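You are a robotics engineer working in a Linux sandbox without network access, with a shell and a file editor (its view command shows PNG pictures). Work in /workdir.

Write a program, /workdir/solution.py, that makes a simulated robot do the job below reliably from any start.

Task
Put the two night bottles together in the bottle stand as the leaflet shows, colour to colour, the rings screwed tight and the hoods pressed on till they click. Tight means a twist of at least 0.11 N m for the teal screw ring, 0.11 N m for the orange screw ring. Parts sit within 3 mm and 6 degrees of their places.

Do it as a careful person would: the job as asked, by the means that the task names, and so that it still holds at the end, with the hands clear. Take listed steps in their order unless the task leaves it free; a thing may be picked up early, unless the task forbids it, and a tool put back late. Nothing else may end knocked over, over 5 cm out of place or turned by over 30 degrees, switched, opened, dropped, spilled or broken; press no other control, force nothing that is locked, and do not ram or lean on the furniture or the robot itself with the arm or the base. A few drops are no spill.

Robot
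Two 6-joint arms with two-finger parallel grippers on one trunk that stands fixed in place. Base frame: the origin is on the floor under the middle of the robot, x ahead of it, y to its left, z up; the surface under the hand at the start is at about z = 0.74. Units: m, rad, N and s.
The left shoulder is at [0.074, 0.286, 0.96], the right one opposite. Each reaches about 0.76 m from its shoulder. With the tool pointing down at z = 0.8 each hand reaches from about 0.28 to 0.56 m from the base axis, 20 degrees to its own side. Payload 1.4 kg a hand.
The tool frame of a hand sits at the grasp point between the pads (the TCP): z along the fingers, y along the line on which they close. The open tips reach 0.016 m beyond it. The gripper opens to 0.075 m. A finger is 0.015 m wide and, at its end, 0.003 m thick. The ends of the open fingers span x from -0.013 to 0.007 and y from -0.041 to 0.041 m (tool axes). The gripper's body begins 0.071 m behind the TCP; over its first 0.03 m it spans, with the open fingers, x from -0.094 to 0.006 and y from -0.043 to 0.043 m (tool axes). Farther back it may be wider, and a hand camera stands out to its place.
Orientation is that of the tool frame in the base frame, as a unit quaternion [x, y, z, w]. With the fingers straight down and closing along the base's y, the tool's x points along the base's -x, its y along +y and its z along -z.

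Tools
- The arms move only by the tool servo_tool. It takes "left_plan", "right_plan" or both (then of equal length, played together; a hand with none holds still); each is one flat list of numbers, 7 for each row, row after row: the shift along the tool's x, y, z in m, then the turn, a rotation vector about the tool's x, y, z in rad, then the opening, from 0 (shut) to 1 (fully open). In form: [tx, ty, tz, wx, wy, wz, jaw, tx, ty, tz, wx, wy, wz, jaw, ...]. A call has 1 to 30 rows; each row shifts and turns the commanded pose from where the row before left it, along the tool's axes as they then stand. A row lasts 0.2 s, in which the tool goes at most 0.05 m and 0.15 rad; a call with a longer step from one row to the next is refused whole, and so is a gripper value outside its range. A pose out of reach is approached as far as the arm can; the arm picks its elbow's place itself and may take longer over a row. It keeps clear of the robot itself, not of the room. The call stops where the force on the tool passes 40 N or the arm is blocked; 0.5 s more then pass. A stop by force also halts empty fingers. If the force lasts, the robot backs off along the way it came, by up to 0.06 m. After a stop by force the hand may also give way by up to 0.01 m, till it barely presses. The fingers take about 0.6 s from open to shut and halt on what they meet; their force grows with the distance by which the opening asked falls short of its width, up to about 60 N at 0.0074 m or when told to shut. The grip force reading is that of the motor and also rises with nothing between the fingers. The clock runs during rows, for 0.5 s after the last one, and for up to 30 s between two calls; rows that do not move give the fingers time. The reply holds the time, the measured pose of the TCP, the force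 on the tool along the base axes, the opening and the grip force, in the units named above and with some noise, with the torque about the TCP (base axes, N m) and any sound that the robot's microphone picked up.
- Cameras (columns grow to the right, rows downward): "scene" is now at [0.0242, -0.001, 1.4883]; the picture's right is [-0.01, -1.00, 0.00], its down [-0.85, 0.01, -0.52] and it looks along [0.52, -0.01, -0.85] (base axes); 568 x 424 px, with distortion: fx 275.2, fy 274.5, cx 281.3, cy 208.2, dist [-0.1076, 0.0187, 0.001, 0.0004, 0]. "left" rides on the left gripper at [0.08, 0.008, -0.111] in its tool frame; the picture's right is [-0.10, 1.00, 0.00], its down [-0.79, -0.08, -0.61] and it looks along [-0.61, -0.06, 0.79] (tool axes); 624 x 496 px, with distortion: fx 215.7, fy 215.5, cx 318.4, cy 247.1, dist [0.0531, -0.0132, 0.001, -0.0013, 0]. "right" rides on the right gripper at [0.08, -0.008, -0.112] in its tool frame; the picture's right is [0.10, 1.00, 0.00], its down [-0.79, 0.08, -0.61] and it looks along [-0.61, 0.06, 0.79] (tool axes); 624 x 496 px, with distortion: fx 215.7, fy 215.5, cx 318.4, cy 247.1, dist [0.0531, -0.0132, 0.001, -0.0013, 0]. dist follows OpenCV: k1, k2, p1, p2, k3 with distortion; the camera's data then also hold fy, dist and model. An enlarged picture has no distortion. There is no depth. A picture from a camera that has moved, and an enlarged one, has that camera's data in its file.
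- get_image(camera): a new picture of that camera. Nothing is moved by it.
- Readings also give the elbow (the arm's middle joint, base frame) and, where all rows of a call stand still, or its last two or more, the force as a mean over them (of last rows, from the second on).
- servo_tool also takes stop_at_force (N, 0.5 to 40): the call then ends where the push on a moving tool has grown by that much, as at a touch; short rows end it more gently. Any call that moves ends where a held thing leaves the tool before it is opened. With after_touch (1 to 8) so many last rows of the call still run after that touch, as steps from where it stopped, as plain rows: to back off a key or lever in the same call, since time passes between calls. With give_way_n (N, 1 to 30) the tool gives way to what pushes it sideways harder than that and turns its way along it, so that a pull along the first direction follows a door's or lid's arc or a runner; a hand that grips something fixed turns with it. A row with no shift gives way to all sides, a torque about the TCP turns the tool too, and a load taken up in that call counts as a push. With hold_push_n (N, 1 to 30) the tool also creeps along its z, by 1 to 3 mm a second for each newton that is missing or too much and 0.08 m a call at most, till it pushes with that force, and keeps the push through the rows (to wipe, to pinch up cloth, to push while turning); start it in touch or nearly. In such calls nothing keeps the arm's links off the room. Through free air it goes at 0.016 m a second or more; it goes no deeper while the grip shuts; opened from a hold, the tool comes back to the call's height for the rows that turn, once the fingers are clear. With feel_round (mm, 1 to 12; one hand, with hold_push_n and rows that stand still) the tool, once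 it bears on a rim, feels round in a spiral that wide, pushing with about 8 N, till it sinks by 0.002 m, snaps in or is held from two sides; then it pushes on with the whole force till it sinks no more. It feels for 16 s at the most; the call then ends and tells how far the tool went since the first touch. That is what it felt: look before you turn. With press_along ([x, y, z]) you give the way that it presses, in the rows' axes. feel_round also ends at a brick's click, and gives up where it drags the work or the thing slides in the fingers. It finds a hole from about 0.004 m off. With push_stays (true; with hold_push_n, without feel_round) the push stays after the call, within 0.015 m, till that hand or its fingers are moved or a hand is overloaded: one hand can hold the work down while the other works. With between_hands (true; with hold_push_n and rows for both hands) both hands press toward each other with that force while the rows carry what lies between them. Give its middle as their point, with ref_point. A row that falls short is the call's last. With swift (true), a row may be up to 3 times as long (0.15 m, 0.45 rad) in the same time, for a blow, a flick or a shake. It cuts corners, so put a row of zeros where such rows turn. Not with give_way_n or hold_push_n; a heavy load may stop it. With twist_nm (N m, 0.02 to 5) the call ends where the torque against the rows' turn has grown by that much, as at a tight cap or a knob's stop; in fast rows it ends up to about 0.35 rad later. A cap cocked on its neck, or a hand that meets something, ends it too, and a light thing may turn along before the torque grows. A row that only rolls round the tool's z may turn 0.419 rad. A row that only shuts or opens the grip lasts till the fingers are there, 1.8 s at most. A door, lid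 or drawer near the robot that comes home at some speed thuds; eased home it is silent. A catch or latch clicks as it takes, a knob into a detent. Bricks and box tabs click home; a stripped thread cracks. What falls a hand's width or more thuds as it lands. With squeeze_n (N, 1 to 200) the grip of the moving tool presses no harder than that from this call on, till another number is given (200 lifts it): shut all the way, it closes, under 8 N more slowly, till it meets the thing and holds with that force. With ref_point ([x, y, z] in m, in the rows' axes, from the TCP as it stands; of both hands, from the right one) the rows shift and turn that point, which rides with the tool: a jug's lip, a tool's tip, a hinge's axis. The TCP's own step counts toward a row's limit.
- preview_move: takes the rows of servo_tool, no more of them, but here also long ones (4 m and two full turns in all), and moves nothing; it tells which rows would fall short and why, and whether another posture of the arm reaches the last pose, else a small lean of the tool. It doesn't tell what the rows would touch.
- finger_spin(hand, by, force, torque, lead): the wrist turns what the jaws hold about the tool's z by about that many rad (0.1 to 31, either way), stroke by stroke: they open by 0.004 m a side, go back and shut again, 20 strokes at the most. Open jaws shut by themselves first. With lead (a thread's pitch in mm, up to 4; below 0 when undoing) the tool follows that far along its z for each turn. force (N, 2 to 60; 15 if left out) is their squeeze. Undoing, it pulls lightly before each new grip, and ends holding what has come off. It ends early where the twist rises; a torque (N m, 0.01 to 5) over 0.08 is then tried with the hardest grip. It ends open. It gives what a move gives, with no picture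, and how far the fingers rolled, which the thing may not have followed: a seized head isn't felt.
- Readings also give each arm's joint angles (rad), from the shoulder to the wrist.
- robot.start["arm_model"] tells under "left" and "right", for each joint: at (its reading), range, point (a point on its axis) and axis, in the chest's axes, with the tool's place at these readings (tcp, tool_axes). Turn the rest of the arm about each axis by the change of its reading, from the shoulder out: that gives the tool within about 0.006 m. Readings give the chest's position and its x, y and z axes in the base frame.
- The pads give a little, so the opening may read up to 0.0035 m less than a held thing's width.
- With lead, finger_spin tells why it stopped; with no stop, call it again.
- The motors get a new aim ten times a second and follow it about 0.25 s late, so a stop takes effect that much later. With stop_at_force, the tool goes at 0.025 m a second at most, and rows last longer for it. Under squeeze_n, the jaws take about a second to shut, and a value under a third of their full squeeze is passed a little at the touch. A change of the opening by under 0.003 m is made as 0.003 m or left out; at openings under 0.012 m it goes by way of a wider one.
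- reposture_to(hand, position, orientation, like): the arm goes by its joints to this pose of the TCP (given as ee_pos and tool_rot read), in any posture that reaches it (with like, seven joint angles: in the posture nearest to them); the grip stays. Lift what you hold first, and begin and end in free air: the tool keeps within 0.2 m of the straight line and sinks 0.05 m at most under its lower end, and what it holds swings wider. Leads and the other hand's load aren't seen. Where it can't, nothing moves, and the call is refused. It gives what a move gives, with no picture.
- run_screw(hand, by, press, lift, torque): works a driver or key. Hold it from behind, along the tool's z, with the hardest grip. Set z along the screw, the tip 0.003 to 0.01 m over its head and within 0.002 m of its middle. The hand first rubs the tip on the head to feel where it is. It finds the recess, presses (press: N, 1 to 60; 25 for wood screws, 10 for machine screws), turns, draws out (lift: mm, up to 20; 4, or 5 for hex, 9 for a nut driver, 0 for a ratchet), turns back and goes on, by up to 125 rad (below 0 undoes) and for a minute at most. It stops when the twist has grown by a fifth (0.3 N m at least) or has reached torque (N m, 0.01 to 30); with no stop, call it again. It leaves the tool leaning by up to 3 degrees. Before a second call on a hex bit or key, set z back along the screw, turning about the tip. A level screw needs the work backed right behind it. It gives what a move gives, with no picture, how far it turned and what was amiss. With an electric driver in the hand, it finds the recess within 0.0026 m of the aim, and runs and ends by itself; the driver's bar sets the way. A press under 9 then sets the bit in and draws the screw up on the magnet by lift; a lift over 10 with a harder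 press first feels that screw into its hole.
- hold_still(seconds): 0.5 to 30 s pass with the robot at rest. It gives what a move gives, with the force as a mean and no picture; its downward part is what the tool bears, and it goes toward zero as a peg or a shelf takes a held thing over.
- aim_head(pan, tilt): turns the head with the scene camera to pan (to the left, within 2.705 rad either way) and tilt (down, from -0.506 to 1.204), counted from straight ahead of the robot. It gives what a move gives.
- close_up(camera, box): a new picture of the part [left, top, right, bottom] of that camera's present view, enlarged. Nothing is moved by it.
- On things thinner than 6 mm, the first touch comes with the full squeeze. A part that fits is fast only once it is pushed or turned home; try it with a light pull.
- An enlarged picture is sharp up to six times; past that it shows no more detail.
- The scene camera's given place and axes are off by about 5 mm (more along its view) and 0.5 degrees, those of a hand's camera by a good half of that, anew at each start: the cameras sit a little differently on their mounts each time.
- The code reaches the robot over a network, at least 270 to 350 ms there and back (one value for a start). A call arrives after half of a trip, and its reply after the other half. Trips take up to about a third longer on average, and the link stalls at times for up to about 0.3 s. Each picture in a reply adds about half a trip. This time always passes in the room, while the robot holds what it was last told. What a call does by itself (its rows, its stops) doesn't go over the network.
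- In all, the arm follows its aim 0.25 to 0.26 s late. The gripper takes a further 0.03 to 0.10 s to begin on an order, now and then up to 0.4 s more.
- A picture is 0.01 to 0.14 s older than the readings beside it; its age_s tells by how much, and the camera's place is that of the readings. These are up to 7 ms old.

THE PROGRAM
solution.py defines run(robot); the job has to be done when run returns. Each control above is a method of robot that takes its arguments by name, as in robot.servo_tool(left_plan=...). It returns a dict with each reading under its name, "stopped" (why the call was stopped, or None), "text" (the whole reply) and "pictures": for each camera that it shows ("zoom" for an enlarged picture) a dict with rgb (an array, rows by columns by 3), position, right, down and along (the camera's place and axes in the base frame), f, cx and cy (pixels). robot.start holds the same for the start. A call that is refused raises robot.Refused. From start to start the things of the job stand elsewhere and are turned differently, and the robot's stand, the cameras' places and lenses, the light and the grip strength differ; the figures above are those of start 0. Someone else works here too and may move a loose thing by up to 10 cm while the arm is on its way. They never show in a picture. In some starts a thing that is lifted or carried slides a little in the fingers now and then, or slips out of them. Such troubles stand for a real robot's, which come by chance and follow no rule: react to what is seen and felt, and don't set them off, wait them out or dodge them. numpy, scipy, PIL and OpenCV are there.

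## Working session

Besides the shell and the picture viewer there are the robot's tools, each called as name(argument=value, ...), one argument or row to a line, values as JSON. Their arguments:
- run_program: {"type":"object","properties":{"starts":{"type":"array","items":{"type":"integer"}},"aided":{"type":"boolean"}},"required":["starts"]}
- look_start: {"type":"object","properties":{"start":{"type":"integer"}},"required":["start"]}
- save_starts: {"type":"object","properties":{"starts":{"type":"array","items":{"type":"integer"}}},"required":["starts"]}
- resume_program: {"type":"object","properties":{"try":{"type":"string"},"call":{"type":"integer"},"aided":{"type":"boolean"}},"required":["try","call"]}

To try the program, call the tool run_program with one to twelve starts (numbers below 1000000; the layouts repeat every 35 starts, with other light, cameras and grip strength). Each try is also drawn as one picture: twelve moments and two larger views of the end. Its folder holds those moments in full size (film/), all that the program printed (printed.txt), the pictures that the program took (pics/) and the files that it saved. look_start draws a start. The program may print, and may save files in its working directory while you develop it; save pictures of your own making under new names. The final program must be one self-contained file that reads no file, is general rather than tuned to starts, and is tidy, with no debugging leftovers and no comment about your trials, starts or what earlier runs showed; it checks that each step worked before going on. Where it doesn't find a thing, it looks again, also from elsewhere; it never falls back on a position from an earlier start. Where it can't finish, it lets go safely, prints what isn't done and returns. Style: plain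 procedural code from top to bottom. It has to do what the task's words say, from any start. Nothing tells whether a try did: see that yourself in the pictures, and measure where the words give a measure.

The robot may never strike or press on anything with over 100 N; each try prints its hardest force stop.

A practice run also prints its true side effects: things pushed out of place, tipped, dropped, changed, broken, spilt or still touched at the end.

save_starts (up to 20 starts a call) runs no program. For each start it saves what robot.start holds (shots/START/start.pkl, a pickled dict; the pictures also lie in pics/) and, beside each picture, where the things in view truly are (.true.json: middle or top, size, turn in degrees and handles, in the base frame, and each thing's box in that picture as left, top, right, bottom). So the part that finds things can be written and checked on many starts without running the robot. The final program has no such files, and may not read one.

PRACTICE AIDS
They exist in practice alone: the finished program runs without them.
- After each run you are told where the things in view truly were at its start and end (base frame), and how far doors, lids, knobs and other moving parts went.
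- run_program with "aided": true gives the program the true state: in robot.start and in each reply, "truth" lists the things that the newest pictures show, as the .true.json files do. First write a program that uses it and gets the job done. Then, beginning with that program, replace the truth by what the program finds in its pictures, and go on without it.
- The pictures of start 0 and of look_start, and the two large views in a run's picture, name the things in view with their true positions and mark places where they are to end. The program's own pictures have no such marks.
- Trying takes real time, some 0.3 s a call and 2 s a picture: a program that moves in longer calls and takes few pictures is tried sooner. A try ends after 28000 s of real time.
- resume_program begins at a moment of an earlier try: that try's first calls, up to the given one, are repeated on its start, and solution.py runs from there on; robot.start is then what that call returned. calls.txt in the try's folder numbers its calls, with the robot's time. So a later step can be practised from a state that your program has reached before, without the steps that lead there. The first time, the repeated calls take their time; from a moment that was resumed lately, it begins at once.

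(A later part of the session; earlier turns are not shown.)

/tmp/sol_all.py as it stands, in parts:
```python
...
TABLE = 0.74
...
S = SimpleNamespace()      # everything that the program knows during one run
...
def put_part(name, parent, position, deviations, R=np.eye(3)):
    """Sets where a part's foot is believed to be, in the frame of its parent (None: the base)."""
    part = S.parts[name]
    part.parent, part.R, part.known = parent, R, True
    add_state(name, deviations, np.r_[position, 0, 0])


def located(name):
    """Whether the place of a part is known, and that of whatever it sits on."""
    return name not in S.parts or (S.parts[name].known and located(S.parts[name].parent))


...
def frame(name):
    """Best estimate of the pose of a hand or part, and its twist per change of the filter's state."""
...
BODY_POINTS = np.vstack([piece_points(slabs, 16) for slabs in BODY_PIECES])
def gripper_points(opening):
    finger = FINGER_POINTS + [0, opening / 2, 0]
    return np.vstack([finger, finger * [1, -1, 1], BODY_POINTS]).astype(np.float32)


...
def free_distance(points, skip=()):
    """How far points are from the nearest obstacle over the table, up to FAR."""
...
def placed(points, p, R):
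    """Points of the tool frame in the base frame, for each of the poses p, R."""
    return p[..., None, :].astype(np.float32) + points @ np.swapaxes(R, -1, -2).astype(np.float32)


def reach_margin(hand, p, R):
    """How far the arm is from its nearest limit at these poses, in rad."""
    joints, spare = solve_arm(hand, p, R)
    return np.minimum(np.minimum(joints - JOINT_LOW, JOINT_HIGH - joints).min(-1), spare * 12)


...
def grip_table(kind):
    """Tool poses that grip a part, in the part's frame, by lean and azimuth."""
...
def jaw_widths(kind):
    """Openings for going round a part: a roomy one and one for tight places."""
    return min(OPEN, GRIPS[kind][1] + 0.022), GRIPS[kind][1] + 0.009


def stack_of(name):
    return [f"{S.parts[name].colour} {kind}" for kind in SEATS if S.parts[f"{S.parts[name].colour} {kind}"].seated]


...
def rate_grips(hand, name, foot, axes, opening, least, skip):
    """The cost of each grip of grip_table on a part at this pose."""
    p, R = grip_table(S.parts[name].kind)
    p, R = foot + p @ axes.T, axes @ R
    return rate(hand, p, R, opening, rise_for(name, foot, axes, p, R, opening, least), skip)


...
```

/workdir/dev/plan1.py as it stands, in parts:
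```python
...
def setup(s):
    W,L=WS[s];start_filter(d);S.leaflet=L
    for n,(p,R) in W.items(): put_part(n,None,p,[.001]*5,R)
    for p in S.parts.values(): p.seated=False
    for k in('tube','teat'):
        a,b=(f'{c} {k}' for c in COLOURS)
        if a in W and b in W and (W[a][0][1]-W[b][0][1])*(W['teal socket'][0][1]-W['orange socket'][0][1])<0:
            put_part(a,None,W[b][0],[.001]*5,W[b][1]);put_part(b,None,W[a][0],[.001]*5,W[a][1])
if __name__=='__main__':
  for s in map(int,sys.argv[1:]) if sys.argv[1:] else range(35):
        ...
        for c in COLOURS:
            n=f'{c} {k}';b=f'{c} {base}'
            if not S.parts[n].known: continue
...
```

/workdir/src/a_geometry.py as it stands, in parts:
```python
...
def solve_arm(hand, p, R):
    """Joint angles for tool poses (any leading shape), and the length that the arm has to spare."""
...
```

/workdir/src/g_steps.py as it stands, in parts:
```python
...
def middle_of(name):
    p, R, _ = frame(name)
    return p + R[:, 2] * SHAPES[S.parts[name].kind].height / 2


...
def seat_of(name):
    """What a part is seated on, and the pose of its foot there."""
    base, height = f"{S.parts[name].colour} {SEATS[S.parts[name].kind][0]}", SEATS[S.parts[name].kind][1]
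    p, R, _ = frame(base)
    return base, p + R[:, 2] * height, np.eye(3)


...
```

```bash
cd /workdir/runs; cat 026_start2/log.txt | cut -c1-200 | head -150
```

```text
#511 CHECKPOINT screw_on orange ring t 1034.4 cpu 1
#511 strokes left [ 20.  20. 100.]
#512  travel right [250.0, -500.0, 1000.0] miss [-7.9, -1.4, -1.2] F [3.0, -2.3, 1.9] T [-0.01, -0.1, 0.02] o 0.0747/0.0
#513  travel left [506.0, 44.1, 909.3] miss [-0.9, 2.8, -3.3] F [-7.1, 5.2, -2.0] T [-0.07, 0.02, -0.03] o 0.0749/0.1
#514  check left otea:0.76/1 orin:0.65/5 ttea:0.81/0 trin:0.66/5 obot:0.67/0 osoc:0.73/0 tbot:0.79/3 tsoc:0.71/3 tsle:0.63/0 osle:0.72/3 missing []
#515  travel right [451.5, -279.6, 940.0] miss [-1.3, -2.1, 0.2] F [-4.8, 1.2, -1.4] T [-0.06, 0.02, -0.07] o 0.0747/0.1
#516  watch True
#520   appr 12.0 True miss [0.1, 0.6, 0.0] rot 0.2 F [6.9, -4.6, 0.4] T [0.05, 0.04, -0.03] o 0.0749/0.0
#522  look orange ring osoc:0.93/1 obot:0.63/3 otea:0.48/6 orin:0.77/9 | osoc:0.90/3 obot:0.53/1 orin:0.82/2 x [0.2, 0.6, 94.6] [-0.0, 0.1] true [509, 43, 857] t0 est-true [0.0, 3.0, -1.3]
#527   appr 0 True miss [0.1, -0.7, 1.4] rot 0.2 F [1.1, -1.0, 1.3] T [0.09, 0.04, 0.04] o 0.0749/0.0
#528   jaws 0 F [-3.0, 1.8, 0.4] T [0.05, -0.03, 0.02] o 0.0549/37.8
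#529   bear 16 [503.8, 46.2, 852.2] F [2.2, -2.2, 12.5] T [0.05, 0.0, 0.05] o 0.0549/37.9
#530   press [504.1, 46.1, 851.4] F [2.0, -1.8, 15.8] T [0.08, 0.07, 0.04] o 0.0549/37.7
#531   unload from [506.5, 49.6, 849.8] F [-1.4, -0.5, 18.0] T [0.04, -0.03, 0.08] o 0.0545/36.5
#532   bear -17 [507.4, 47.3, 853.0] F [0.6, -0.8, 6.4] T [0.11, 0.07, 0.04] o 0.0545/36.6
#533   bear -5 [508.1, 47.2, 853.9] F [3.6, -1.7, 3.9] T [0.06, 0.13, 0.04] o 0.0545/36.5
#533   unloaded [508.1, 47.2, 853.9] F [3.6, -1.7, 3.9] T [0.06, 0.13, 0.04] o 0.0545/36.5
#534   jaws 75.0 F [-2.8, 1.2, 0.0] T [0.1, 0.03, 0.06] o 0.0747/0.0
#535   rise F [-5.0, 2.4, -1.4] T [0.0, -0.05, 0.07] o 0.0747/0.1
#538  look orange ring osoc:0.85/1 obot:0.53/3 otea:0.45/4 orin:0.76/0 | osoc:0.91/2 obot:0.58/5 orin:0.76/6 x [0.2, 0.5, 93.7] [-0.0, 0.0] true [511, 43, 856] t0 est-true [-1.2, 3.2, -1.3]
#539   appr 0 True miss [1.0, -0.4, 0.7] rot 0.2 F [7.6, -4.6, 0.2] T [-0.02, 0.04, -0.05] o 0.0747/0.0
#540   jaws 0 F [0.4, -0.0, -0.2] T [-0.02, 0.02, -0.04] o 0.0559/39.6
#541   bear 16 [504.0, 45.6, 854.6] F [-3.0, 2.4, 6.5] T [-0.07, -0.11, -0.06] o 0.0559/39.1
#542   press [504.1, 45.9, 852.8] F [1.2, -0.8, 15.9] T [0.06, 0.09, -0.02] o 0.0559/39.3
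#543   unload from [507.7, 49.8, 851.9] F [0.0, -0.7, 19.0] T [0.07, -0.11, 0.06] o 0.0559/39.5
#544   bear -18 [509.3, 48.5, 854.7] F [3.5, -2.2, 7.4] T [0.12, 0.03, 0.07] o 0.0559/39.3
#545   bear -6 [511.7, 47.1, 857.2] F [-2.1, 1.0, 1.4] T [0.05, 0.03, 0.04] o 0.0559/39.5
#545   unloaded [511.7, 47.1, 857.2] F [-2.1, 1.0, 1.4] T [0.05, 0.03, 0.04] o 0.0559/39.5
#546   jaws 75.0 F [-5.2, 2.2, -0.5] T [0.06, 0.0, 0.04] o 0.0749/0.0
#547   rise F [-4.3, 1.3, -1.5] T [-0.01, -0.06, 0.04] o 0.0749/0.1
#550  look orange ring osoc:0.84/1 obot:0.55/9 otea:0.44/1 orin:0.71/3 | osoc:0.89/2 obot:0.61/27 orin:0.82/8 x [0.3, 0.5, 92.8] [-0.0, 0.0] true [512, 43, 855] t0 est-true [-1.5, 3.1, -1.2]
#552   appr 0 True miss [1.7, -2.1, 1.1] rot 0.7 F [7.6, -4.6, 0.2] T [0.02, 0.05, -0.05] o 0.0749/0.0
#553   rise F [0.1, 0.2, -2.3] T [-0.04, -0.04, -0.04] o 0.0749/0.1
#557   appr 0 True miss [0.5, -0.0, 2.3] rot 0.1 F [2.6, -1.7, -0.7] T [0.0, 0.04, 0.01] o 0.0749/0.1
#558   jaws 0 F [-1.8, 1.1, -0.4] T [-0.03, 0.03, 0.03] o 0.0553/38.6
#559   bear 16 [505.9, 45.1, 851.8] F [-3.4, 2.4, 6.6] T [0.04, -0.05, 0.04] o 0.0553/38.4
#560   press [506.0, 45.7, 849.9] F [1.8, -1.0, 15.6] T [0.17, 0.13, 0.0] o 0.0553/38.7
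#561   unload from [509.3, 49.2, 848.7] F [-3.5, 2.5, 15.8] T [0.0, -0.02, 0.07] o 0.0553/38.0
#562   bear -15 [510.3, 48.4, 851.1] F [-5.0, 1.9, 5.8] T [0.08, -0.01, 0.04] o 0.0553/38.3
#563   bear -5 [510.8, 48.1, 851.9] F [-7.1, 3.6, 2.0] T [0.06, -0.04, 0.03] o 0.0553/38.4
#563   unloaded [510.8, 48.1, 851.9] F [-7.1, 3.6, 2.0] T [0.06, -0.04, 0.03] o 0.0553/38.4
#564   jaws 75.0 F [-4.6, 2.2, 0.9] T [0.04, -0.01, 0.07] o 0.075/0.0
#565   rise F [-4.4, 2.0, -1.5] T [0.03, -0.01, 0.05] o 0.075/0.1
#568  look orange ring osoc:0.85/1 obot:0.49/9 otea:0.43/5 orin:0.71/4 | osoc:0.91/3 obot:0.67/19 orin:0.80/4 x [0.3, 0.4, 92.2] [-0.0, 0.0] true [512, 43, 854] t0 est-true [-1.4, 3.0, -0.8]
#570   appr 0 True miss [1.9, -2.9, 1.8] rot 0.7 F [3.6, -2.6, 0.7] T [0.04, 0.04, 0.02] o 0.075/0.0
#571   rise F [-2.1, 1.3, -1.9] T [0.03, -0.04, 0.01] o 0.075/0.0
#575   appr 0 True miss [0.3, -0.1, 3.6] rot 0.2 F [6.3, -4.0, 0.5] T [0.06, 0.04, 0.05] o 0.075/0.0
#576   jaws 0 F [2.2, -1.3, 0.3] T [-0.01, -0.04, 0.01] o 0.0549/38.5
#577   bear 16 [504.5, 47.0, 848.0] F [-3.7, 2.4, 4.8] T [0.11, -0.06, 0.01] o 0.0549/39.0
#578   press [504.1, 45.9, 845.0] F [-0.1, -0.5, 14.0] T [0.11, 0.07, 0.07] o 0.0547/37.8
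#579   unload from [507.4, 49.9, 843.1] F [-0.7, -0.6, 18.0] T [0.06, 0.0, 0.07] o 0.0545/36.6
#580   bear -17 [508.8, 49.0, 846.0] F [-5.4, 1.9, 3.6] T [0.06, 0.02, 0.05] o 0.0545/36.8
#580   unloaded [508.8, 49.0, 846.0] F [-5.4, 1.9, 3.6] T [0.06, 0.02, 0.05] o 0.0545/36.8
#581   jaws 75.0 F [-0.1, -0.2, 1.5] T [0.05, 0.02, 0.06] o 0.0747/0.0
#582   rise F [1.2, -0.7, -0.6] T [-0.01, -0.02, 0.05] o 0.0747/0.1
#585  look orange ring osoc:0.86/0 obot:0.55/3 otea:0.57/5 orin:0.77/27 | osoc:0.92/2 obot:0.71/2 orin:0.81/2 x [0.3, 0.4, 91.1] [-0.0, 0.0] true [511, 43, 853] t0 est-true [-1.2, 3.1, -0.8]
#585   appr 0 True miss [-1.2, 0.5, 4.0] rot 0.6 F [-2.7, 2.1, 0.2] T [-0.04, 0.06, -0.04] o 0.0747/0.1
#586   jaws 0 F [3.4, -1.8, 2.1] T [-0.03, 0.07, -0.01] o 0.0559/39.0
#587   bear 14 [506.9, 45.2, 848.2] F [-2.0, 1.8, 8.4] T [-0.03, -0.03, -0.04] o 0.0559/38.9
#588   press [506.8, 45.7, 846.9] F [2.0, -1.6, 15.8] T [0.0, 0.1, -0.05] o 0.0559/39.0
#589   unload from [509.6, 48.6, 845.7] F [-4.6, 1.5, 16.1] T [0.04, 0.02, 0.07] o 0.0559/38.9
#590   bear -15 [510.9, 47.0, 848.4] F [-6.3, 3.4, 4.8] T [0.02, 0.0, 0.06] o 0.0559/37.9
#591   bear -4 [511.4, 47.2, 849.1] F [-0.4, -0.2, 5.9] T [0.11, 0.1, 0.06] o 0.0559/38.7
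#592   bear -5 [512.1, 46.6, 849.8] F [-4.1, 1.8, 0.9] T [0.04, 0.04, 0.02] o 0.0559/38.3
#592   unloaded [512.1, 46.6, 849.8] F [-4.1, 1.8, 0.9] T [0.04, 0.04, 0.02] o 0.0559/38.3
#593   jaws 75.0 F [-4.5, 1.8, -0.4] T [0.05, 0.01, 0.05] o 0.0749/0.0
#594   rise F [-4.2, 2.0, -1.2] T [-0.03, -0.03, 0.01] o 0.0749/0.0
#597  look orange ring osoc:0.89/0 obot:0.50/6 otea:0.58/3 orin:0.72/4 | osoc:0.94/1 obot:0.65/5 orin:0.77/0 x [0.4, 0.3, 90.3] [-0.0, 0.0] true [512, 43, 852] t0 est-true [-1.7, 3.0, -0.7]
#599   appr 0 True miss [1.3, -0.8, 0.9] rot 0.6 F [4.8, -2.6, 0.6] T [0.01, 0.02, -0.04] o 0.0749/0.1
#600   jaws 0 F [-0.1, 0.4, 0.1] T [0.0, -0.03, -0.04] o 0.0549/38.6
#601   bear 16 [503.9, 46.9, 849.3] F [3.7, -2.6, 11.2] T [0.17, 0.08, -0.04] o 0.0549/38.7
#602   press [505.0, 46.0, 846.5] F [0.8, -0.8, 14.4] T [0.06, 0.03, -0.02] o 0.0547/37.1
#603   TEXT stopped in row 11 (left hand): the torque grew by the amount asked; the commanded pose is now the measured one
#604   bear 11 [507.2, 49.7, 846.5] F [1.0, -0.9, 11.7] T [0.07, -0.08, -0.07] o 0.0545/36.2
#605   press [507.4, 50.2, 845.3] F [-1.3, -0.0, 15.2] T [0.09, -0.01, -0.03] o 0.0545/35.6
#606   unload from [508.2, 50.7, 844.9] F [-4.6, 2.4, 16.2] T [0.1, -0.19, 0.41] o 0.0545/35.9
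#607   bear -15 [509.6, 50.3, 847.5] F [-0.5, -0.6, 8.2] T [0.2, -0.03, 0.06] o 0.0543/35.8
#608   bear -7 [509.6, 49.1, 848.7] F [-7.0, 3.3, 0.5] T [0.11, 0.08, 0.05] o 0.0543/36.1
#608   unloaded [509.6, 49.1, 848.7] F [-7.0, 3.3, 0.5] T [0.11, 0.08, 0.05] o 0.0543/36.1
#609   jaws 75.0 F [-2.4, 0.6, 0.7] T [0.07, 0.02, 0.02] o 0.075/0.1
#610   rise F [-6.4, 2.8, -0.4] T [0.0, -0.02, 0.04] o 0.075/0.1
#612  look orange ring osoc:0.85/0 obot:0.59/6 otea:0.56/1 orin:0.79/7 | osoc:0.92/3 obot:0.65/8 orin:0.84/3 x [0.3, 0.3, 89.8] [-0.0, 0.0] true [512, 44, 852] t0 est-true [-1.5, 2.1, -1.2]
#613   rise F [-7.5, 3.7, -1.7] T [-0.02, -0.06, 0.04] o 0.075/0.0
#613 CHECKPOINT fit_in teal hood t 1269.3 cpu 5
#613 pick teal hood left lean 20 az 10 cost 0.7 open 75.0
#614  travel right [250.0, -500.0, 1000.0] miss [-8.4, -2.2, -2.2] F [3.1, -2.8, 1.5] T [0.02, -0.06, 0.08] o 0.0747/0.0
#616  travel left [406.2, 339.1, 875.3] miss [1.1, 1.5, -1.3] F [-0.2, -0.0, 1.8] T [-0.01, 0.04, -0.06] o 0.075/0.1
#617  check left thoo:0.56/2 ttea:0.72/0 trin:0.66/0 tbot:0.69/0 tsoc:0.74/0 orin:0.75/0 obot:0.86/0 osoc:0.80/1 osle:0.76/0 missing []
#623   appr 45.0 True miss [0.3, -0.1, 0.1] rot 0.3 F [-0.0, 0.3, 2.1] T [-0.01, 0.03, -0.02] o 0.075/0.1
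#624  look teal hood thoo:0.72/0 x  [0.0, -0.0] true [411, 342, 767] t0 est-true [-2.6, 1.0, -0.7]
#627   appr 22.0 True miss [-0.2, 0.0, 0.6] rot 0.1 F [-3.3, -0.1, 1.5] T [0.0, 0.03, 0.04] o 0.075/0.1
#628  look teal hood thoo:0.70/0 x  [0.0, -0.0] true [411, 342, 767] t0 est-true [-2.5, 1.2, -0.7]
#631   appr 8.0 True miss [-0.2, 0.1, 0.2] rot 0.3 F [0.1, 0.1, 1.6] T [0.02, 0.09, -0.02] o 0.075/0.1
#634   appr 0 True miss [0.7, -1.3, 0.5] rot 0.4 F [-3.1, -0.8, 1.6] T [0.01, 0.0, 0.07] o 0.075/0.1
#635   rise F [0.7, -0.5, -3.1] T [0.05, -0.06, 0.06] o 0.075/0.1
#639   appr 0 True miss [0.8, 0.3, -0.5] rot 0.3 F [-2.6, -0.2, 1.8] T [0.03, 0.08, 0.01] o 0.075/0.1
#640   jaws 0 F [-1.2, -0.1, 2.5] T [0.01, 0.09, -0.01] o 0.0519/15.0
#641   rise F [0.5, -0.2, -2.2] T [0.01, -0.06, 0.04] o 0.0519/14.3
#641 CHECKPOINT seat teal hood t 1329.2 cpu 6
#642  travel left [509.1, 158.7, 939.6] miss [1.7, -0.9, 0.3] F [3.2, -1.0, 1.4] T [0.03, 0.08, 0.04] o 0.0519/14.5
#643  check left thoo:0.82/0 ttea:0.47/0 trin:0.69/1 otea:0.87/0 orin:0.64/0 tbot:0.63/2 tsoc:0.71/2 obot:0.84/1 osoc:0.76/2 ohoo:0.67/4 missing []
#644  travel right [342.4, -127.6, 940.0] miss [-1.2, 0.4, 1.1] F [2.9, 1.3, 0.7] T [-0.06, 0.01, -0.02] o 0.0747/0.0
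#645  watch True
#647  look teal hood ttea:0.62/0 trin:0.64/1 thoo:0.67/5 | tsoc:0.87/0 tbot:0.66/2 ttea:0.54/2 trin:0.76/2 thoo:0.82/14 x [9.1, -0.1, 30.6] [0.0, -1.7] true [508, 158, 936] t1 est-true [-1.4, 0.6, -1.
#651   appr 49.0 True miss [0.2, -0.2, 0.9] rot 0.3 F [2.2, -0.8, 1.8] T [0.04, 0.05, 0.03] o 0.0519/14.3
#654   appr 27.0 True miss [-0.1, 0.7, 1.0] rot 0.4 F [0.8, -0.3, 1.3] T [0.01, 0.02, 0.01] o 0.0564/20.3
#656  look teal hood trin:0.85/0 thoo:0.58/1 | tsoc:0.88/4 tbot:0.69/3 trin:0.84/1 thoo:0.79/10 x [9.5, -0.1, 29.6] [0.1, -1.3] true [513, 157, 903] t2 est-true [-1.7, 0.7, -1.4]
#659   appr 16.0 True miss [0.8, 0.2, 1.2] rot 0.3 F [5.2, -1.4, 0.6] T [-0.02, 0.05, 0.07] o 0.0564/20.6
#664   appr 0 True miss [-0.1, 0.9, 0.1] rot 0.7 F [-0.3, 0.1, 2.5] T [0.04, 0.02, -0.02] o 0.0564/20.4
#666  look teal hood tbot:0.66/0 trin:0.93/0 thoo:0.55/2 | tsoc:0.90/11 tbot:0.67/4 trin:0.78/3 thoo:0.67/2 x [10.2, -0.1, 29.9] [0.2, 1.6] true [513, 156, 876] t1 est-true [-0.7, 1.1, -1.3]
#667   jaws 0 F [3.2, -0.9, 4.7] T [-0.02, 0.04, -0.02] o 0.056/48.0
#668   bear 5 [511.3, 157.4, 878.4] F [-3.8, 1.4, 5.0] T [-0.03, -0.05, -0.04] o 0.056/48.3
#669   bear 5 [510.6, 157.6, 877.3] F [2.2, -0.8, 12.1] T [-0.02, 0.02, 0.0] o 0.056/48.6
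#670   bear 5 [510.0, 158.0, 876.3] F [0.7, 0.1, 13.6] T [0.03, 0.03, -0.02] o 0.056/48.5
#671   TEXT heard: snap
#671   bear 5 [509.3, 158.0, 874.6] F [0.6, -0.1, 17.0] T [-0.06, -0.05, -0.03] o 0.056/48.7
#671   pressed [509.3, 158.0, 874.6] F [0.6, -0.1, 17.0] T [-0.06, -0.05, -0.03] o 0.056/48.7 1
#671   unload from [509.3, 158.0, 874.6] F [0.6, -0.1, 17.0] T [-0.06, -0.05, -0.03] o 0.056/48.7
#672   bear -16 [511.4, 157.0, 877.8] F [2.0, -0.2, 6.2] T [-0.07, -0.07, -0.01] o 0.056/48.3
#673   bear -5 [511.7, 157.1, 878.7] F [0.4, -0.3, 0.5] T [-0.04, 0.03, -0.01] o 0.056/48.2
#673   unloaded [511.7, 157.1, 878.7] F [0.4, -0.3, 0.5] T [-0.04, 0.03, -0.01] o 0.056/48.2
#674   jaws 69.0 F [-0.0, 0.2, 0.2] T [0.0, -0.01, 0.01] o 0.0692/0.0
#675   rise F [-0.4, -0.2, -2.4] T [-0.03, -0.06, 0.0] o 0.0692/0.1
#677  sits True teal hood tbot:0.60/0 trin:0.58/0 thoo:0.50/5 | tsoc:0.89/4 tbot:0.64/0 trin:0.58/1 thoo:0.62/1 x [0.4, -0.3, 93.6] [0.3, 0.0] true [513, 156, 874] t0 est-true [-1.3, 0.4, -0.8]
#677 CHECKPOINT fit_in orange hood t 1393.3 cpu 9
#677 pick orange hood right lean 36 az 0 cost 1.4 open 75.0
#678  travel left [250.0, 500.0, 1000.0] miss [0.8, 2.6, 0.7] F [-2.6, -2.6, -2.2] T [-0.05, -0.03, 0.05] o 0.0692/0.1
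#679  travel right [485.0, -297.0, 874.8] miss [-0.0, -3.1, 0.6] F [-2.4, -0.2, 0.7] T [0.04, 0.07, 0.06] o 0.0747/0.1
#680  check right ohoo:0.70/3 tsle:0.65/0 osle:0.63/0 missing []
#685   appr 45.0 True miss [0.7, 0.4, -0.4] rot 0.2 F [-0.9, -0.0, 2.3] T [-0.05, 0.08, -0.02] o 0.0747/0.1
#686  look orange hood ohoo:0.63/0 x  [-0.0, 0.0] true [489, -301, 767] t0 est-true [0.5, 0.8, -0.4]
#688   appr 22.0 True miss [0.6, -0.1, -0.7] rot 0.2 F [-0.0, -0.6, 2.5] T [-0.07, 0.04, 0.03] o 0.0747/0.0
#689  look orange hood ohoo:0.61/0 x  [-0.0, 0.0] true [489, -301, 767] t0 est-true [0.3, 1.1, -0.4]
#692   appr 8.0 True miss [-0.2, 0.1, -0.5] rot 0.2 F [-0.2, -0.2, 2.5] T [-0.06, 0.11, 0.01] o 0.0747/0.0
#695   appr 0 True miss [0.2, -0.1, -0.3] rot 0.2 F [-3.9, -0.1, 2.3] T [0.02, 0.1, 0.01] o 0.0747/0.0
#696   jaws 0 F [-1.2, -0.1, 1.3] T [0.03, 0.03, 0.0] o 0.0519/14.5
#697   rise F [0.5, -0.2, -2.7] T [0.01, -0.07, 0.01] o 0.0519/14.8
#697 CHECKPOINT seat orange hood t 1441.4 cpu 9
#698  travel right [506.3, 42.2, 938.5] miss [1.3, -1.9, 0.3] F [0.0, -0.1, 1.7] T [-0.05, 0.05, -0.08] o 0.0519/14.8
#699  check right ohoo:0.80/0 otea:0.61/1 orin:0.70/5 thoo:0.72/1 trin:0.88/1 obot:0.67/0 osoc:0.71/2 tbot:0.86/2 tsoc:0.64/1 tsle:0.53/1 missing []
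#700  travel left [340.6, 330.3, 940.0] miss [1.6, -1.7, 0.9] F [3.3, 2.0, 1.0] T [0.05, 0.04, 0.04] o 0.075/0.1
#701  watch True
#703  look orange hood otea:0.59/4 orin:0.56/5 ohoo:0.55/3 | osoc:0.88/1 obot:0.70/7 otea:0.51/0 orin:0.79/1 ohoo:0.84/13 x [13.8, 0.0, 27.0] [-0.2, -0.2] true [505, 41, 936] t1 est-true [-1.7, 2.3, -
#706   appr 49.0 True miss [-0.1, 0.2, 1.2] rot 0.1 F [2.7, 2.6, 1.5] T [-0.02, 0.04, -0.01] o 0.0519/14.1
#710   appr 27.0 True miss [0.1, -0.1, 0.9] rot 0.2 F [2.4, 2.0, 1.3] T [-0.07, 0.02, -0.05] o 0.0564/20.5
#712  look orange hood orin:0.64/0 ohoo:0.58/0 | osoc:0.90/2 obot:0.57/5 orin:0.84/2 ohoo:0.73/1 x [13.8, 0.0, 27.2] [-0.2, 0.3] true [511, 44, 902] t1 est-true [-1.4, 1.5, -1.7]
#715   appr 16.0 True miss [0.0, -0.0, 1.1] rot 0.3 F [3.6, 3.0, 0.2] T [-0.03, 0.03, -0.06] o 0.0564/20.4
#720   appr 0 True miss [-0.5, 0.0, 0.6] rot 0.5 F [-0.2, 0.2, 2.0] T [-0.07, 0.03, -0.04] o 0.0564/20.7
#722  look orange hood obot:0.70/0 orin:0.79/3 ohoo:0.59/0 | osoc:0.90/7 obot:0.54/4 orin:0.95/0 ohoo:0.78/3 x [14.0, -0.0, 27.3] [-0.2, -0.4] true [512, 44, 876] t0 est-true [-1.3, 1.7, -2.1]
#723   jaws 0 F [-3.3, -2.2, 1.1] T [-0.07, 0.04, -0.06] o 0.0564/49.3
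```

```bash
cd /workdir/dev; cat > plan2.py <<'E'
from plan1 import *
def upto(s,target):
    setup(s)
    for k,(base,h,depth,_) in SEATS.items():
        for c in COLOURS:
            n=f'{c} {k}'
            if k==target.split()[1]: return
            put_part(n,f'{c} {base}',UP*h,[.001]*5);S.parts[n].seated=True
def show(n):
    k=S.parts[n].kind;start=frame(n)[:2];end=seat_of(n)[1:];wide,narrow=jaw_widths(k)
    print(n,'at',np.round(start[0],3),'axis',np.round(start[1][:,2],2),'to',np.round(end[0],3))
    print('   near:',[(m,np.round(middle_of(m)[:2],3).tolist()) for m in S.parts if m!=n and located(m) and S.parts[m].parent is None and np.linalg.norm((middle_of(m)-middle_of(n))[:2])<.13])
    for hand in SIDE:
        a=rate_grips(hand,n,*start,narrow,.05,[n]);b=rate_grips(hand,n,*end,narrow,SEATS[k][2]+.015,[n,*stack_of(n)])
        print('  ',hand,'pick',{round(np.degrees(l)):int(c) for l,c in zip(LEANS,np.isfinite(a).sum(1)) if c},'seat',{round(np.degrees(l)):int(c) for l,c in zip(LEANS,np.isfinite(b).sum(1)) if c})
if __name__=='__main__':
  for s,n in ((0,'teal hood'),(10,'teal teat'),(12,'teal ring'),(7,'teal tube'),(9,'orange tube'),(26,'orange tube'),(11,'teal tube'),(19,'orange tube'),(22,'teal tube'),(34,'orange tube')):
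    upto(s,n);print('--',s);show(n)
  upto(3,'teal tube');put_part('teal tube',None,np.array([.286,-.247,.74]),[.001]*5);show('teal tube')
E
python3 plan2.py
```

```text
-- 0
teal hood at [0.676 0.214 0.74 ] axis [0. 0. 1.] to [0.391 0.078 0.847]
   near: []
   left pick {} seat {-30: 7, -15: 10, 0: 24, 10: 24, 20: 22, 28: 20, 36: 19, 43: 18, 50: 18, 58: 17, 68: 16, 78: 14}
   right pick {} seat {-30: 3, -15: 4, 20: 13, 28: 15, 36: 15, 43: 15, 50: 13, 58: 11, 68: 11, 78: 7}
-- 10
teal teat at [ 0.712 -0.2    0.74 ] axis [0. 0. 1.] to [0.384 0.036 0.854]
   near: []
   left pick {} seat {-30: 9, -15: 12, 0: 25, 10: 23, 20: 23, 28: 21, 36: 19, 43: 19, 50: 18, 58: 17, 68: 12, 78: 9, 90: 1}
   right pick {} seat {-30: 5, -15: 8, 0: 10, 10: 24, 20: 19, 28: 18, 36: 18, 43: 18, 50: 17, 58: 16, 68: 12, 78: 9, 90: 3}
-- 12
teal ring at [0.751 0.286 0.74 ] axis [-0. -0.  1.] to [0.361 0.019 0.848]
   near: []
   left pick {} seat {-30: 9, -15: 10, 0: 24, 10: 24, 20: 22, 28: 20, 36: 19, 43: 18, 50: 18, 58: 17, 68: 16, 78: 14}
   right pick {} seat {-30: 8, -15: 9, 0: 16, 10: 24, 20: 20, 28: 19, 36: 18, 43: 18, 50: 17, 58: 16, 68: 16, 78: 10}
-- 7
teal tube at [0.67  0.17  0.743] axis [-0.91 -0.05  0.41] to [0.435 0.196 0.786]
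   near: [('teal sleeve', [0.583, 0.142]), ('orange tube', [0.6, 0.056]), ('orange sleeve', [0.6, 0.206])]
   left pick {} seat {-30: 10, -15: 12, 0: 24, 10: 24, 20: 22, 28: 20, 36: 18, 43: 18, 50: 18, 58: 16, 68: 15, 78: 13}
   right pick {} seat {43: 4, 50: 8, 58: 10, 68: 8, 78: 7, 90: 6}
-- 9
orange tube at [0.233 0.265 0.803] axis [ 0.65 -0.23 -0.72] to [0.441 0.063 0.786]
   near: [('teal ring', [0.322, 0.314]), ('teal hood', [0.307, 0.216])]
   left pick {} seat {-30: 7, -15: 7, 0: 6, 10: 17, 20: 17, 28: 17, 36: 17, 43: 17, 50: 16, 58: 16, 68: 10, 78: 10, 90: 1}
   right pick {} seat {-30: 3, -15: 1, 28: 10, 36: 12, 43: 14, 50: 14, 58: 14, 68: 6, 78: 6, 90: 4}
-- 26
orange tube at [0.599 0.062 0.743] axis [-0.15  0.96  0.24] to [0.51  0.044 0.786]
   near: [('teal socket', [0.51, 0.156]), ('teal sleeve', [0.642, 0.111]), ('orange socket', [0.51, 0.044]), ('orange sleeve', [0.636, 0.178])]
   left pick {} seat {-30: 4, -15: 2, 20: 4, 28: 11, 36: 13, 43: 15, 50: 15, 58: 15, 68: 11, 78: 11, 90: 4}
   right pick {} seat {-30: 1, 36: 8, 43: 11, 50: 12, 58: 13, 68: 14, 78: 11, 90: 10}
-- 11
teal tube at [0.651 0.027 0.742] axis [-0.91  0.15  0.39] to [0.334 0.104 0.786]
   near: [('teal sleeve', [0.573, 0.008]), ('orange tube', [0.626, 0.134]), ('orange sleeve', [0.576, 0.073])]
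   left pick {} seat {-30: 12, -15: 16, 0: 24, 10: 24, 20: 22, 28: 22, 36: 13, 43: 11, 50: 11, 58: 9, 68: 8, 78: 5}
   right pick {36: 1} seat {-30: 6, -15: 4, 20: 12, 28: 14, 36: 10, 43: 10, 50: 10, 58: 10, 68: 10, 78: 9, 90: 3}
-- 19
orange tube at [0.632 0.066 0.744] axis [ 0.27 -0.93  0.24] to [0.39  0.066 0.786]
   near: [('teal sleeve', [0.568, 0.068]), ('orange sleeve', [0.578, 0.134])]
   left pick {} seat {-30: 8, -15: 10, 0: 24, 10: 24, 20: 20, 28: 20, 36: 18, 43: 18, 50: 18, 58: 16, 68: 16, 78: 14}
   right pick {-30: 2, 50: 1, 58: 2, 68: 2, 78: 2, 90: 2} seat {-30: 4, -15: 4, 20: 12, 28: 14, 36: 15, 43: 15, 50: 15, 58: 15, 68: 10, 78: 10}
-- 22
teal tube at [ 0.542 -0.078  0.743] axis [ 0.68 -0.7   0.23] to [0.461 0.062 0.786]
   near: [('teal sleeve', [0.617, -0.082]), ('orange ring', [0.476, -0.075]), ('orange sleeve', [0.607, -0.015])]
   left pick {} seat {-30: 6, -15: 6, 0: 2, 10: 9, 20: 15, 28: 16, 36: 17, 43: 16, 50: 16, 58: 15, 68: 10, 78: 8, 90: 1}
   right pick {58: 1, 68: 3, 78: 3, 90: 3} seat {-30: 2, 28: 7, 36: 11, 43: 13, 50: 13, 58: 14, 68: 9, 78: 10, 90: 4}
-- 34
orange tube at [0.524 0.075 0.743] axis [-0.23 -0.94  0.25] to [0.441 0.009 0.786]
   near: [('teal socket', [0.435, 0.12]), ('teal sleeve', [0.58, 0.061]), ('orange socket', [0.441, 0.009]), ('orange sleeve', [0.546, 0.118])]
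   left pick {} seat {-30: 5, -15: 5, 20: 14, 28: 15, 36: 16, 43: 16, 50: 16, 58: 16, 68: 11, 78: 10, 90: 1}
   right pick {-30: 3} seat {-30: 4, -15: 4, 20: 13, 28: 15, 36: 15, 43: 15, 50: 15, 58: 15, 68: 15, 78: 15, 90: 3}
teal tube at [ 0.286 -0.247  0.74 ] axis [0. 0. 1.] to [ 0.326 -0.084  0.786]
   near: [('orange ring', [0.404, -0.204])]
   left pick {36: 2, 43: 2, 50: 2, 58: 2, 68: 3} seat {-30: 6, -15: 6, 0: 2, 10: 8, 20: 16, 28: 16, 36: 9, 43: 9, 50: 9, 58: 9, 68: 9, 78: 8, 90: 2}
   right pick {-30: 17, -15: 25, 0: 25, 10: 24, 20: 11, 28: 8, 36: 6, 43: 5, 50: 3, 58: 2, 68: 1} seat {-30: 12, -15: 14, 0: 25, 10: 23, 20: 23, 28: 21, 36: 10, 43: 10, 50: 8, 58: 8, 68: 7, 78: 5}
```

```bash
cd /workdir/dev; cat > plan3.py <<'E'
from plan2 import *
import load
for s,n,hand in ((0,'teal hood','left'),(10,'teal teat','right'),(12,'teal ring','left')):
    upto(s,n);k=S.parts[n].kind;foot=frame(n)[0];print('--',s,n,foot,'leaflet',S.leaflet[0],np.degrees(np.arctan2(S.leaflet[1][1,0],S.leaflet[1][0,0])))
    load.LEANS=np.radians(np.arange(28,58,2.));p,R=grip_table(k);p=p+foot
    for li,l in enumerate(load.LEANS):
        m=reach_margin(hand,p[li],R[li]);a=m.argmax();pts=placed(gripper_points(jaw_widths(k)[1]),p[li,a],R[li,a]);sp=solve_arm(hand,p[li,a],R[li,a])
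        print('  lean %d az %d margin %.3f spare %.1f mm; table clear body %.1f; obstacle %.1f'%(np.degrees(l),a*10,m[a],sp[1]*1000,(pts[-len(BODY_POINTS):,2].min()-TABLE)*1000,free_distance(pts,[n]).min()*1000),np.round(sp[0],2))
E
python3 plan3.py; python3 - <<'E'
import json
for s in (0,10,12):
    import glob
    for t in json.load(open(glob.glob(f'/workdir/shots/{s}/pics/*scene*.true.json')[0]))if 0 else []: pass
import glob;print(glob.glob('/workdir/shots/12/*')+glob.glob('/workdir/shots/12/*/*'))
E
```

```text
-- 0 teal hood [0.676 0.214 0.74 ] leaflet [0.544 0.286 0.74 ] 24.000000000000004
  lean 28 az 350 margin -0.113 spare -9.4 mm; table clear body 72.2; obstacle -98.0 [ 0.14  1.49  0.24  0.93  1.55 -0.03]
  lean 29 az 350 margin -0.010 spare -0.8 mm; table clear body 67.5; obstacle -97.8 [ 0.14  1.49  0.24  0.89  1.55 -0.03]
  lean 32 az 350 margin 0.093 spare 7.7 mm; table clear body 62.7; obstacle -97.7 [ 0.14  1.33  0.59  0.67  1.55 -0.03]
  lean 34 az 350 margin 0.194 spare 16.2 mm; table clear body 57.9; obstacle -97.5 [ 0.13  1.26  0.74  0.55  1.55 -0.03]
  lean 36 az 350 margin 0.294 spare 24.5 mm; table clear body 53.0; obstacle -97.4 [ 0.13  1.21  0.86  0.45  1.55 -0.03]
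  lean 38 az 350 margin 0.392 spare 32.7 mm; table clear body 48.1; obstacle -97.2 [ 0.13  1.17  0.96  0.36  1.55 -0.03]
  lean 40 az 350 margin 0.489 spare 40.7 mm; table clear body 43.2; obstacle -97.0 [ 0.13  1.13  1.04  0.27  1.54 -0.03]
  lean 42 az 350 margin 0.583 spare 48.6 mm; table clear body 38.2; obstacle -96.8 [ 0.13  1.1   1.12  0.19  1.54 -0.03]
  lean 44 az 350 margin 0.675 spare 56.3 mm; table clear body 33.1; obstacle -96.7 [ 0.13  1.08  1.18  0.11  1.54 -0.03]
  lean 46 az 350 margin 0.765 spare 63.7 mm; table clear body 28.1; obstacle -96.5 [ 0.13  1.06  1.24  0.03  1.54 -0.03]
  lean 48 az 350 margin 0.849 spare 70.8 mm; table clear body 23.0; obstacle -96.4 [ 0.13  1.05  1.3  -0.04  1.54 -0.03]
  lean 50 az 350 margin 0.931 spare 77.6 mm; table clear body 18.0; obstacle -96.4 [ 0.13  1.04  1.35 -0.12  1.54 -0.03]
  lean 52 az 350 margin 1.009 spare 84.1 mm; table clear body 12.9; obstacle -96.3 [ 0.13  1.03  1.4  -0.19  1.54 -0.03]
  lean 54 az 350 margin 1.039 spare 90.3 mm; table clear body 7.0; obstacle -96.3 [ 0.13  1.02  1.44 -0.26  1.54 -0.03]
  lean 56 az 350 margin 1.043 spare 96.2 mm; table clear body 1.2; obstacle -96.3 [ 0.13  1.02  1.48 -0.33  1.53 -0.02]
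-- 10 teal teat [ 0.712 -0.2    0.74 ] leaflet [ 0.704 -0.018  0.74 ] 1.0
  lean 28 az 10 margin -0.555 spare -46.3 mm; table clear body 63.2; obstacle -14.3 [ 0.15  1.51  0.24  0.9   1.56 -0.02]
  lean 29 az 10 margin -0.452 spare -37.7 mm; table clear body 58.5; obstacle -14.2 [ 0.15  1.51  0.24  0.87  1.56 -0.02]
  lean 32 az 10 margin -0.350 spare -29.2 mm; table clear body 53.7; obstacle -14.0 [ 0.15  1.52  0.24  0.83  1.56 -0.02]
  lean 34 az 10 margin -0.250 spare -20.8 mm; table clear body 48.9; obstacle -13.9 [ 0.15  1.52  0.24  0.79  1.56 -0.02]
  lean 36 az 10 margin -0.151 spare -12.6 mm; table clear body 44.0; obstacle -13.7 [ 0.15  1.53  0.24  0.74  1.56 -0.02]
  lean 38 az 10 margin -0.053 spare -4.5 mm; table clear body 39.1; obstacle -13.6 [ 0.15  1.54  0.24  0.7   1.56 -0.02]
  lean 40 az 10 margin 0.042 spare 3.5 mm; table clear body 34.1; obstacle -13.4 [ 0.15  1.43  0.47  0.54  1.55 -0.02]
  lean 42 az 10 margin 0.135 spare 11.3 mm; table clear body 29.2; obstacle -13.2 [ 0.15  1.35  0.66  0.4   1.55 -0.02]
  lean 44 az 10 margin 0.226 spare 18.9 mm; table clear body 24.1; obstacle -13.0 [ 0.15  1.3   0.78  0.29  1.55 -0.02]
  lean 46 az 10 margin 0.315 spare 26.2 mm; table clear body 19.1; obstacle -12.8 [ 0.15  1.26  0.88  0.2   1.55 -0.02]
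  lean 48 az 10 margin 0.398 spare 33.2 mm; table clear body 14.0; obstacle -12.8 [ 0.15  1.23  0.96  0.11  1.55 -0.02]
  lean 50 az 10 margin 0.478 spare 39.9 mm; table clear body 8.9; obstacle -12.7 [ 0.15  1.21  1.03  0.03  1.55 -0.02]
  lean 52 az 10 margin 0.555 spare 46.3 mm; table clear body 3.9; obstacle -12.7 [ 0.15  1.19  1.09 -0.05  1.55 -0.02]
  lean 54 az 10 margin 0.629 spare 52.4 mm; table clear body -2.0; obstacle -12.6 [ 0.15  1.18  1.15 -0.13  1.55 -0.02]
  lean 56 az 10 margin 0.698 spare 58.2 mm; table clear body -7.8; obstacle -12.6 [ 0.15  1.17  1.2  -0.2   1.55 -0.02]
-- 12 teal ring [0.7507 0.2858 0.74  ] leaflet [ 0.7316 -0.0257  0.74  ] -3.0000000000000004
  lean 28 az 0 margin -0.931 spare -77.6 mm; table clear body 65.5; obstacle 30.0 [0.02 1.51 0.24 0.9  1.58 0.02]
  lean 29 az 0 margin -0.828 spare -69.0 mm; table clear body 60.8; obstacle 30.0 [0.02 1.51 0.24 0.87 1.58 0.02]
  lean 32 az 0 margin -0.726 spare -60.5 mm; table clear body 56.0; obstacle 30.0 [0.02 1.52 0.24 0.83 1.58 0.02]
  lean 34 az 0 margin -0.626 spare -52.1 mm; table clear body 51.2; obstacle 30.0 [0.02 1.52 0.24 0.79 1.58 0.02]
  lean 36 az 0 margin -0.526 spare -43.9 mm; table clear body 46.3; obstacle 30.0 [0.02 1.53 0.24 0.75 1.58 0.02]
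  lean 38 az 0 margin -0.429 spare -35.8 mm; table clear body 41.4; obstacle 30.0 [0.02 1.53 0.24 0.7  1.59 0.02]
  lean 40 az 0 margin -0.333 spare -27.8 mm; table clear body 36.5; obstacle 30.0 [0.02 1.54 0.24 0.66 1.59 0.02]
  lean 42 az 0 margin -0.240 spare -20.0 mm; table clear body 31.5; obstacle 30.0 [0.02 1.55 0.24 0.62 1.59 0.02]
  lean 44 az 0 margin -0.149 spare -12.4 mm; table clear body 26.4; obstacle 30.0 [0.02 1.56 0.24 0.58 1.59 0.02]
  lean 46 az 0 margin -0.060 spare -5.0 mm; table clear body 21.4; obstacle 30.0 [0.02 1.57 0.24 0.53 1.59 0.02]
  lean 48 az 0 margin 0.024 spare 2.0 mm; table clear body 16.3; obstacle 30.0 [0.02 1.49 0.42 0.4  1.59 0.02]
  lean 50 az 0 margin 0.104 spare 8.7 mm; table clear body 11.2; obstacle 30.0 [0.02 1.41 0.61 0.25 1.59 0.02]
  lean 52 az 0 margin 0.182 spare 15.1 mm; table clear body 6.2; obstacle 30.0 [0.02 1.36 0.73 0.14 1.59 0.02]
  lean 54 az 0 margin 0.256 spare 21.3 mm; table clear body 0.3; obstacle 30.0 [0.02 1.33 0.82 0.05 1.59 0.01]
  lean 56 az 0 margin 0.326 spare 27.1 mm; table clear body -5.5; obstacle 30.0 [ 0.02  1.31  0.89 -0.04  1.59  0.01]
['/workdir/shots/12/start.pkl', '/workdir/shots/12/pics', '/workdir/shots/12/pics/000_scene.png', '/workdir/shots/12/pics/000_left.json', '/workdir/shots/12/pics/000_left.png', '/workdir/shots/12/pics/000_scene.json', '/workdir/shots/12/pics/000_scene.true.json', '/workdir/shots/12/pics/000_right.true.json', '/workdir/shots/12/pics/000_right.png', '/workdir/shots/12/pics/000_left.true.json', '/workdir/shots/12/pics/000_right.json']
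```

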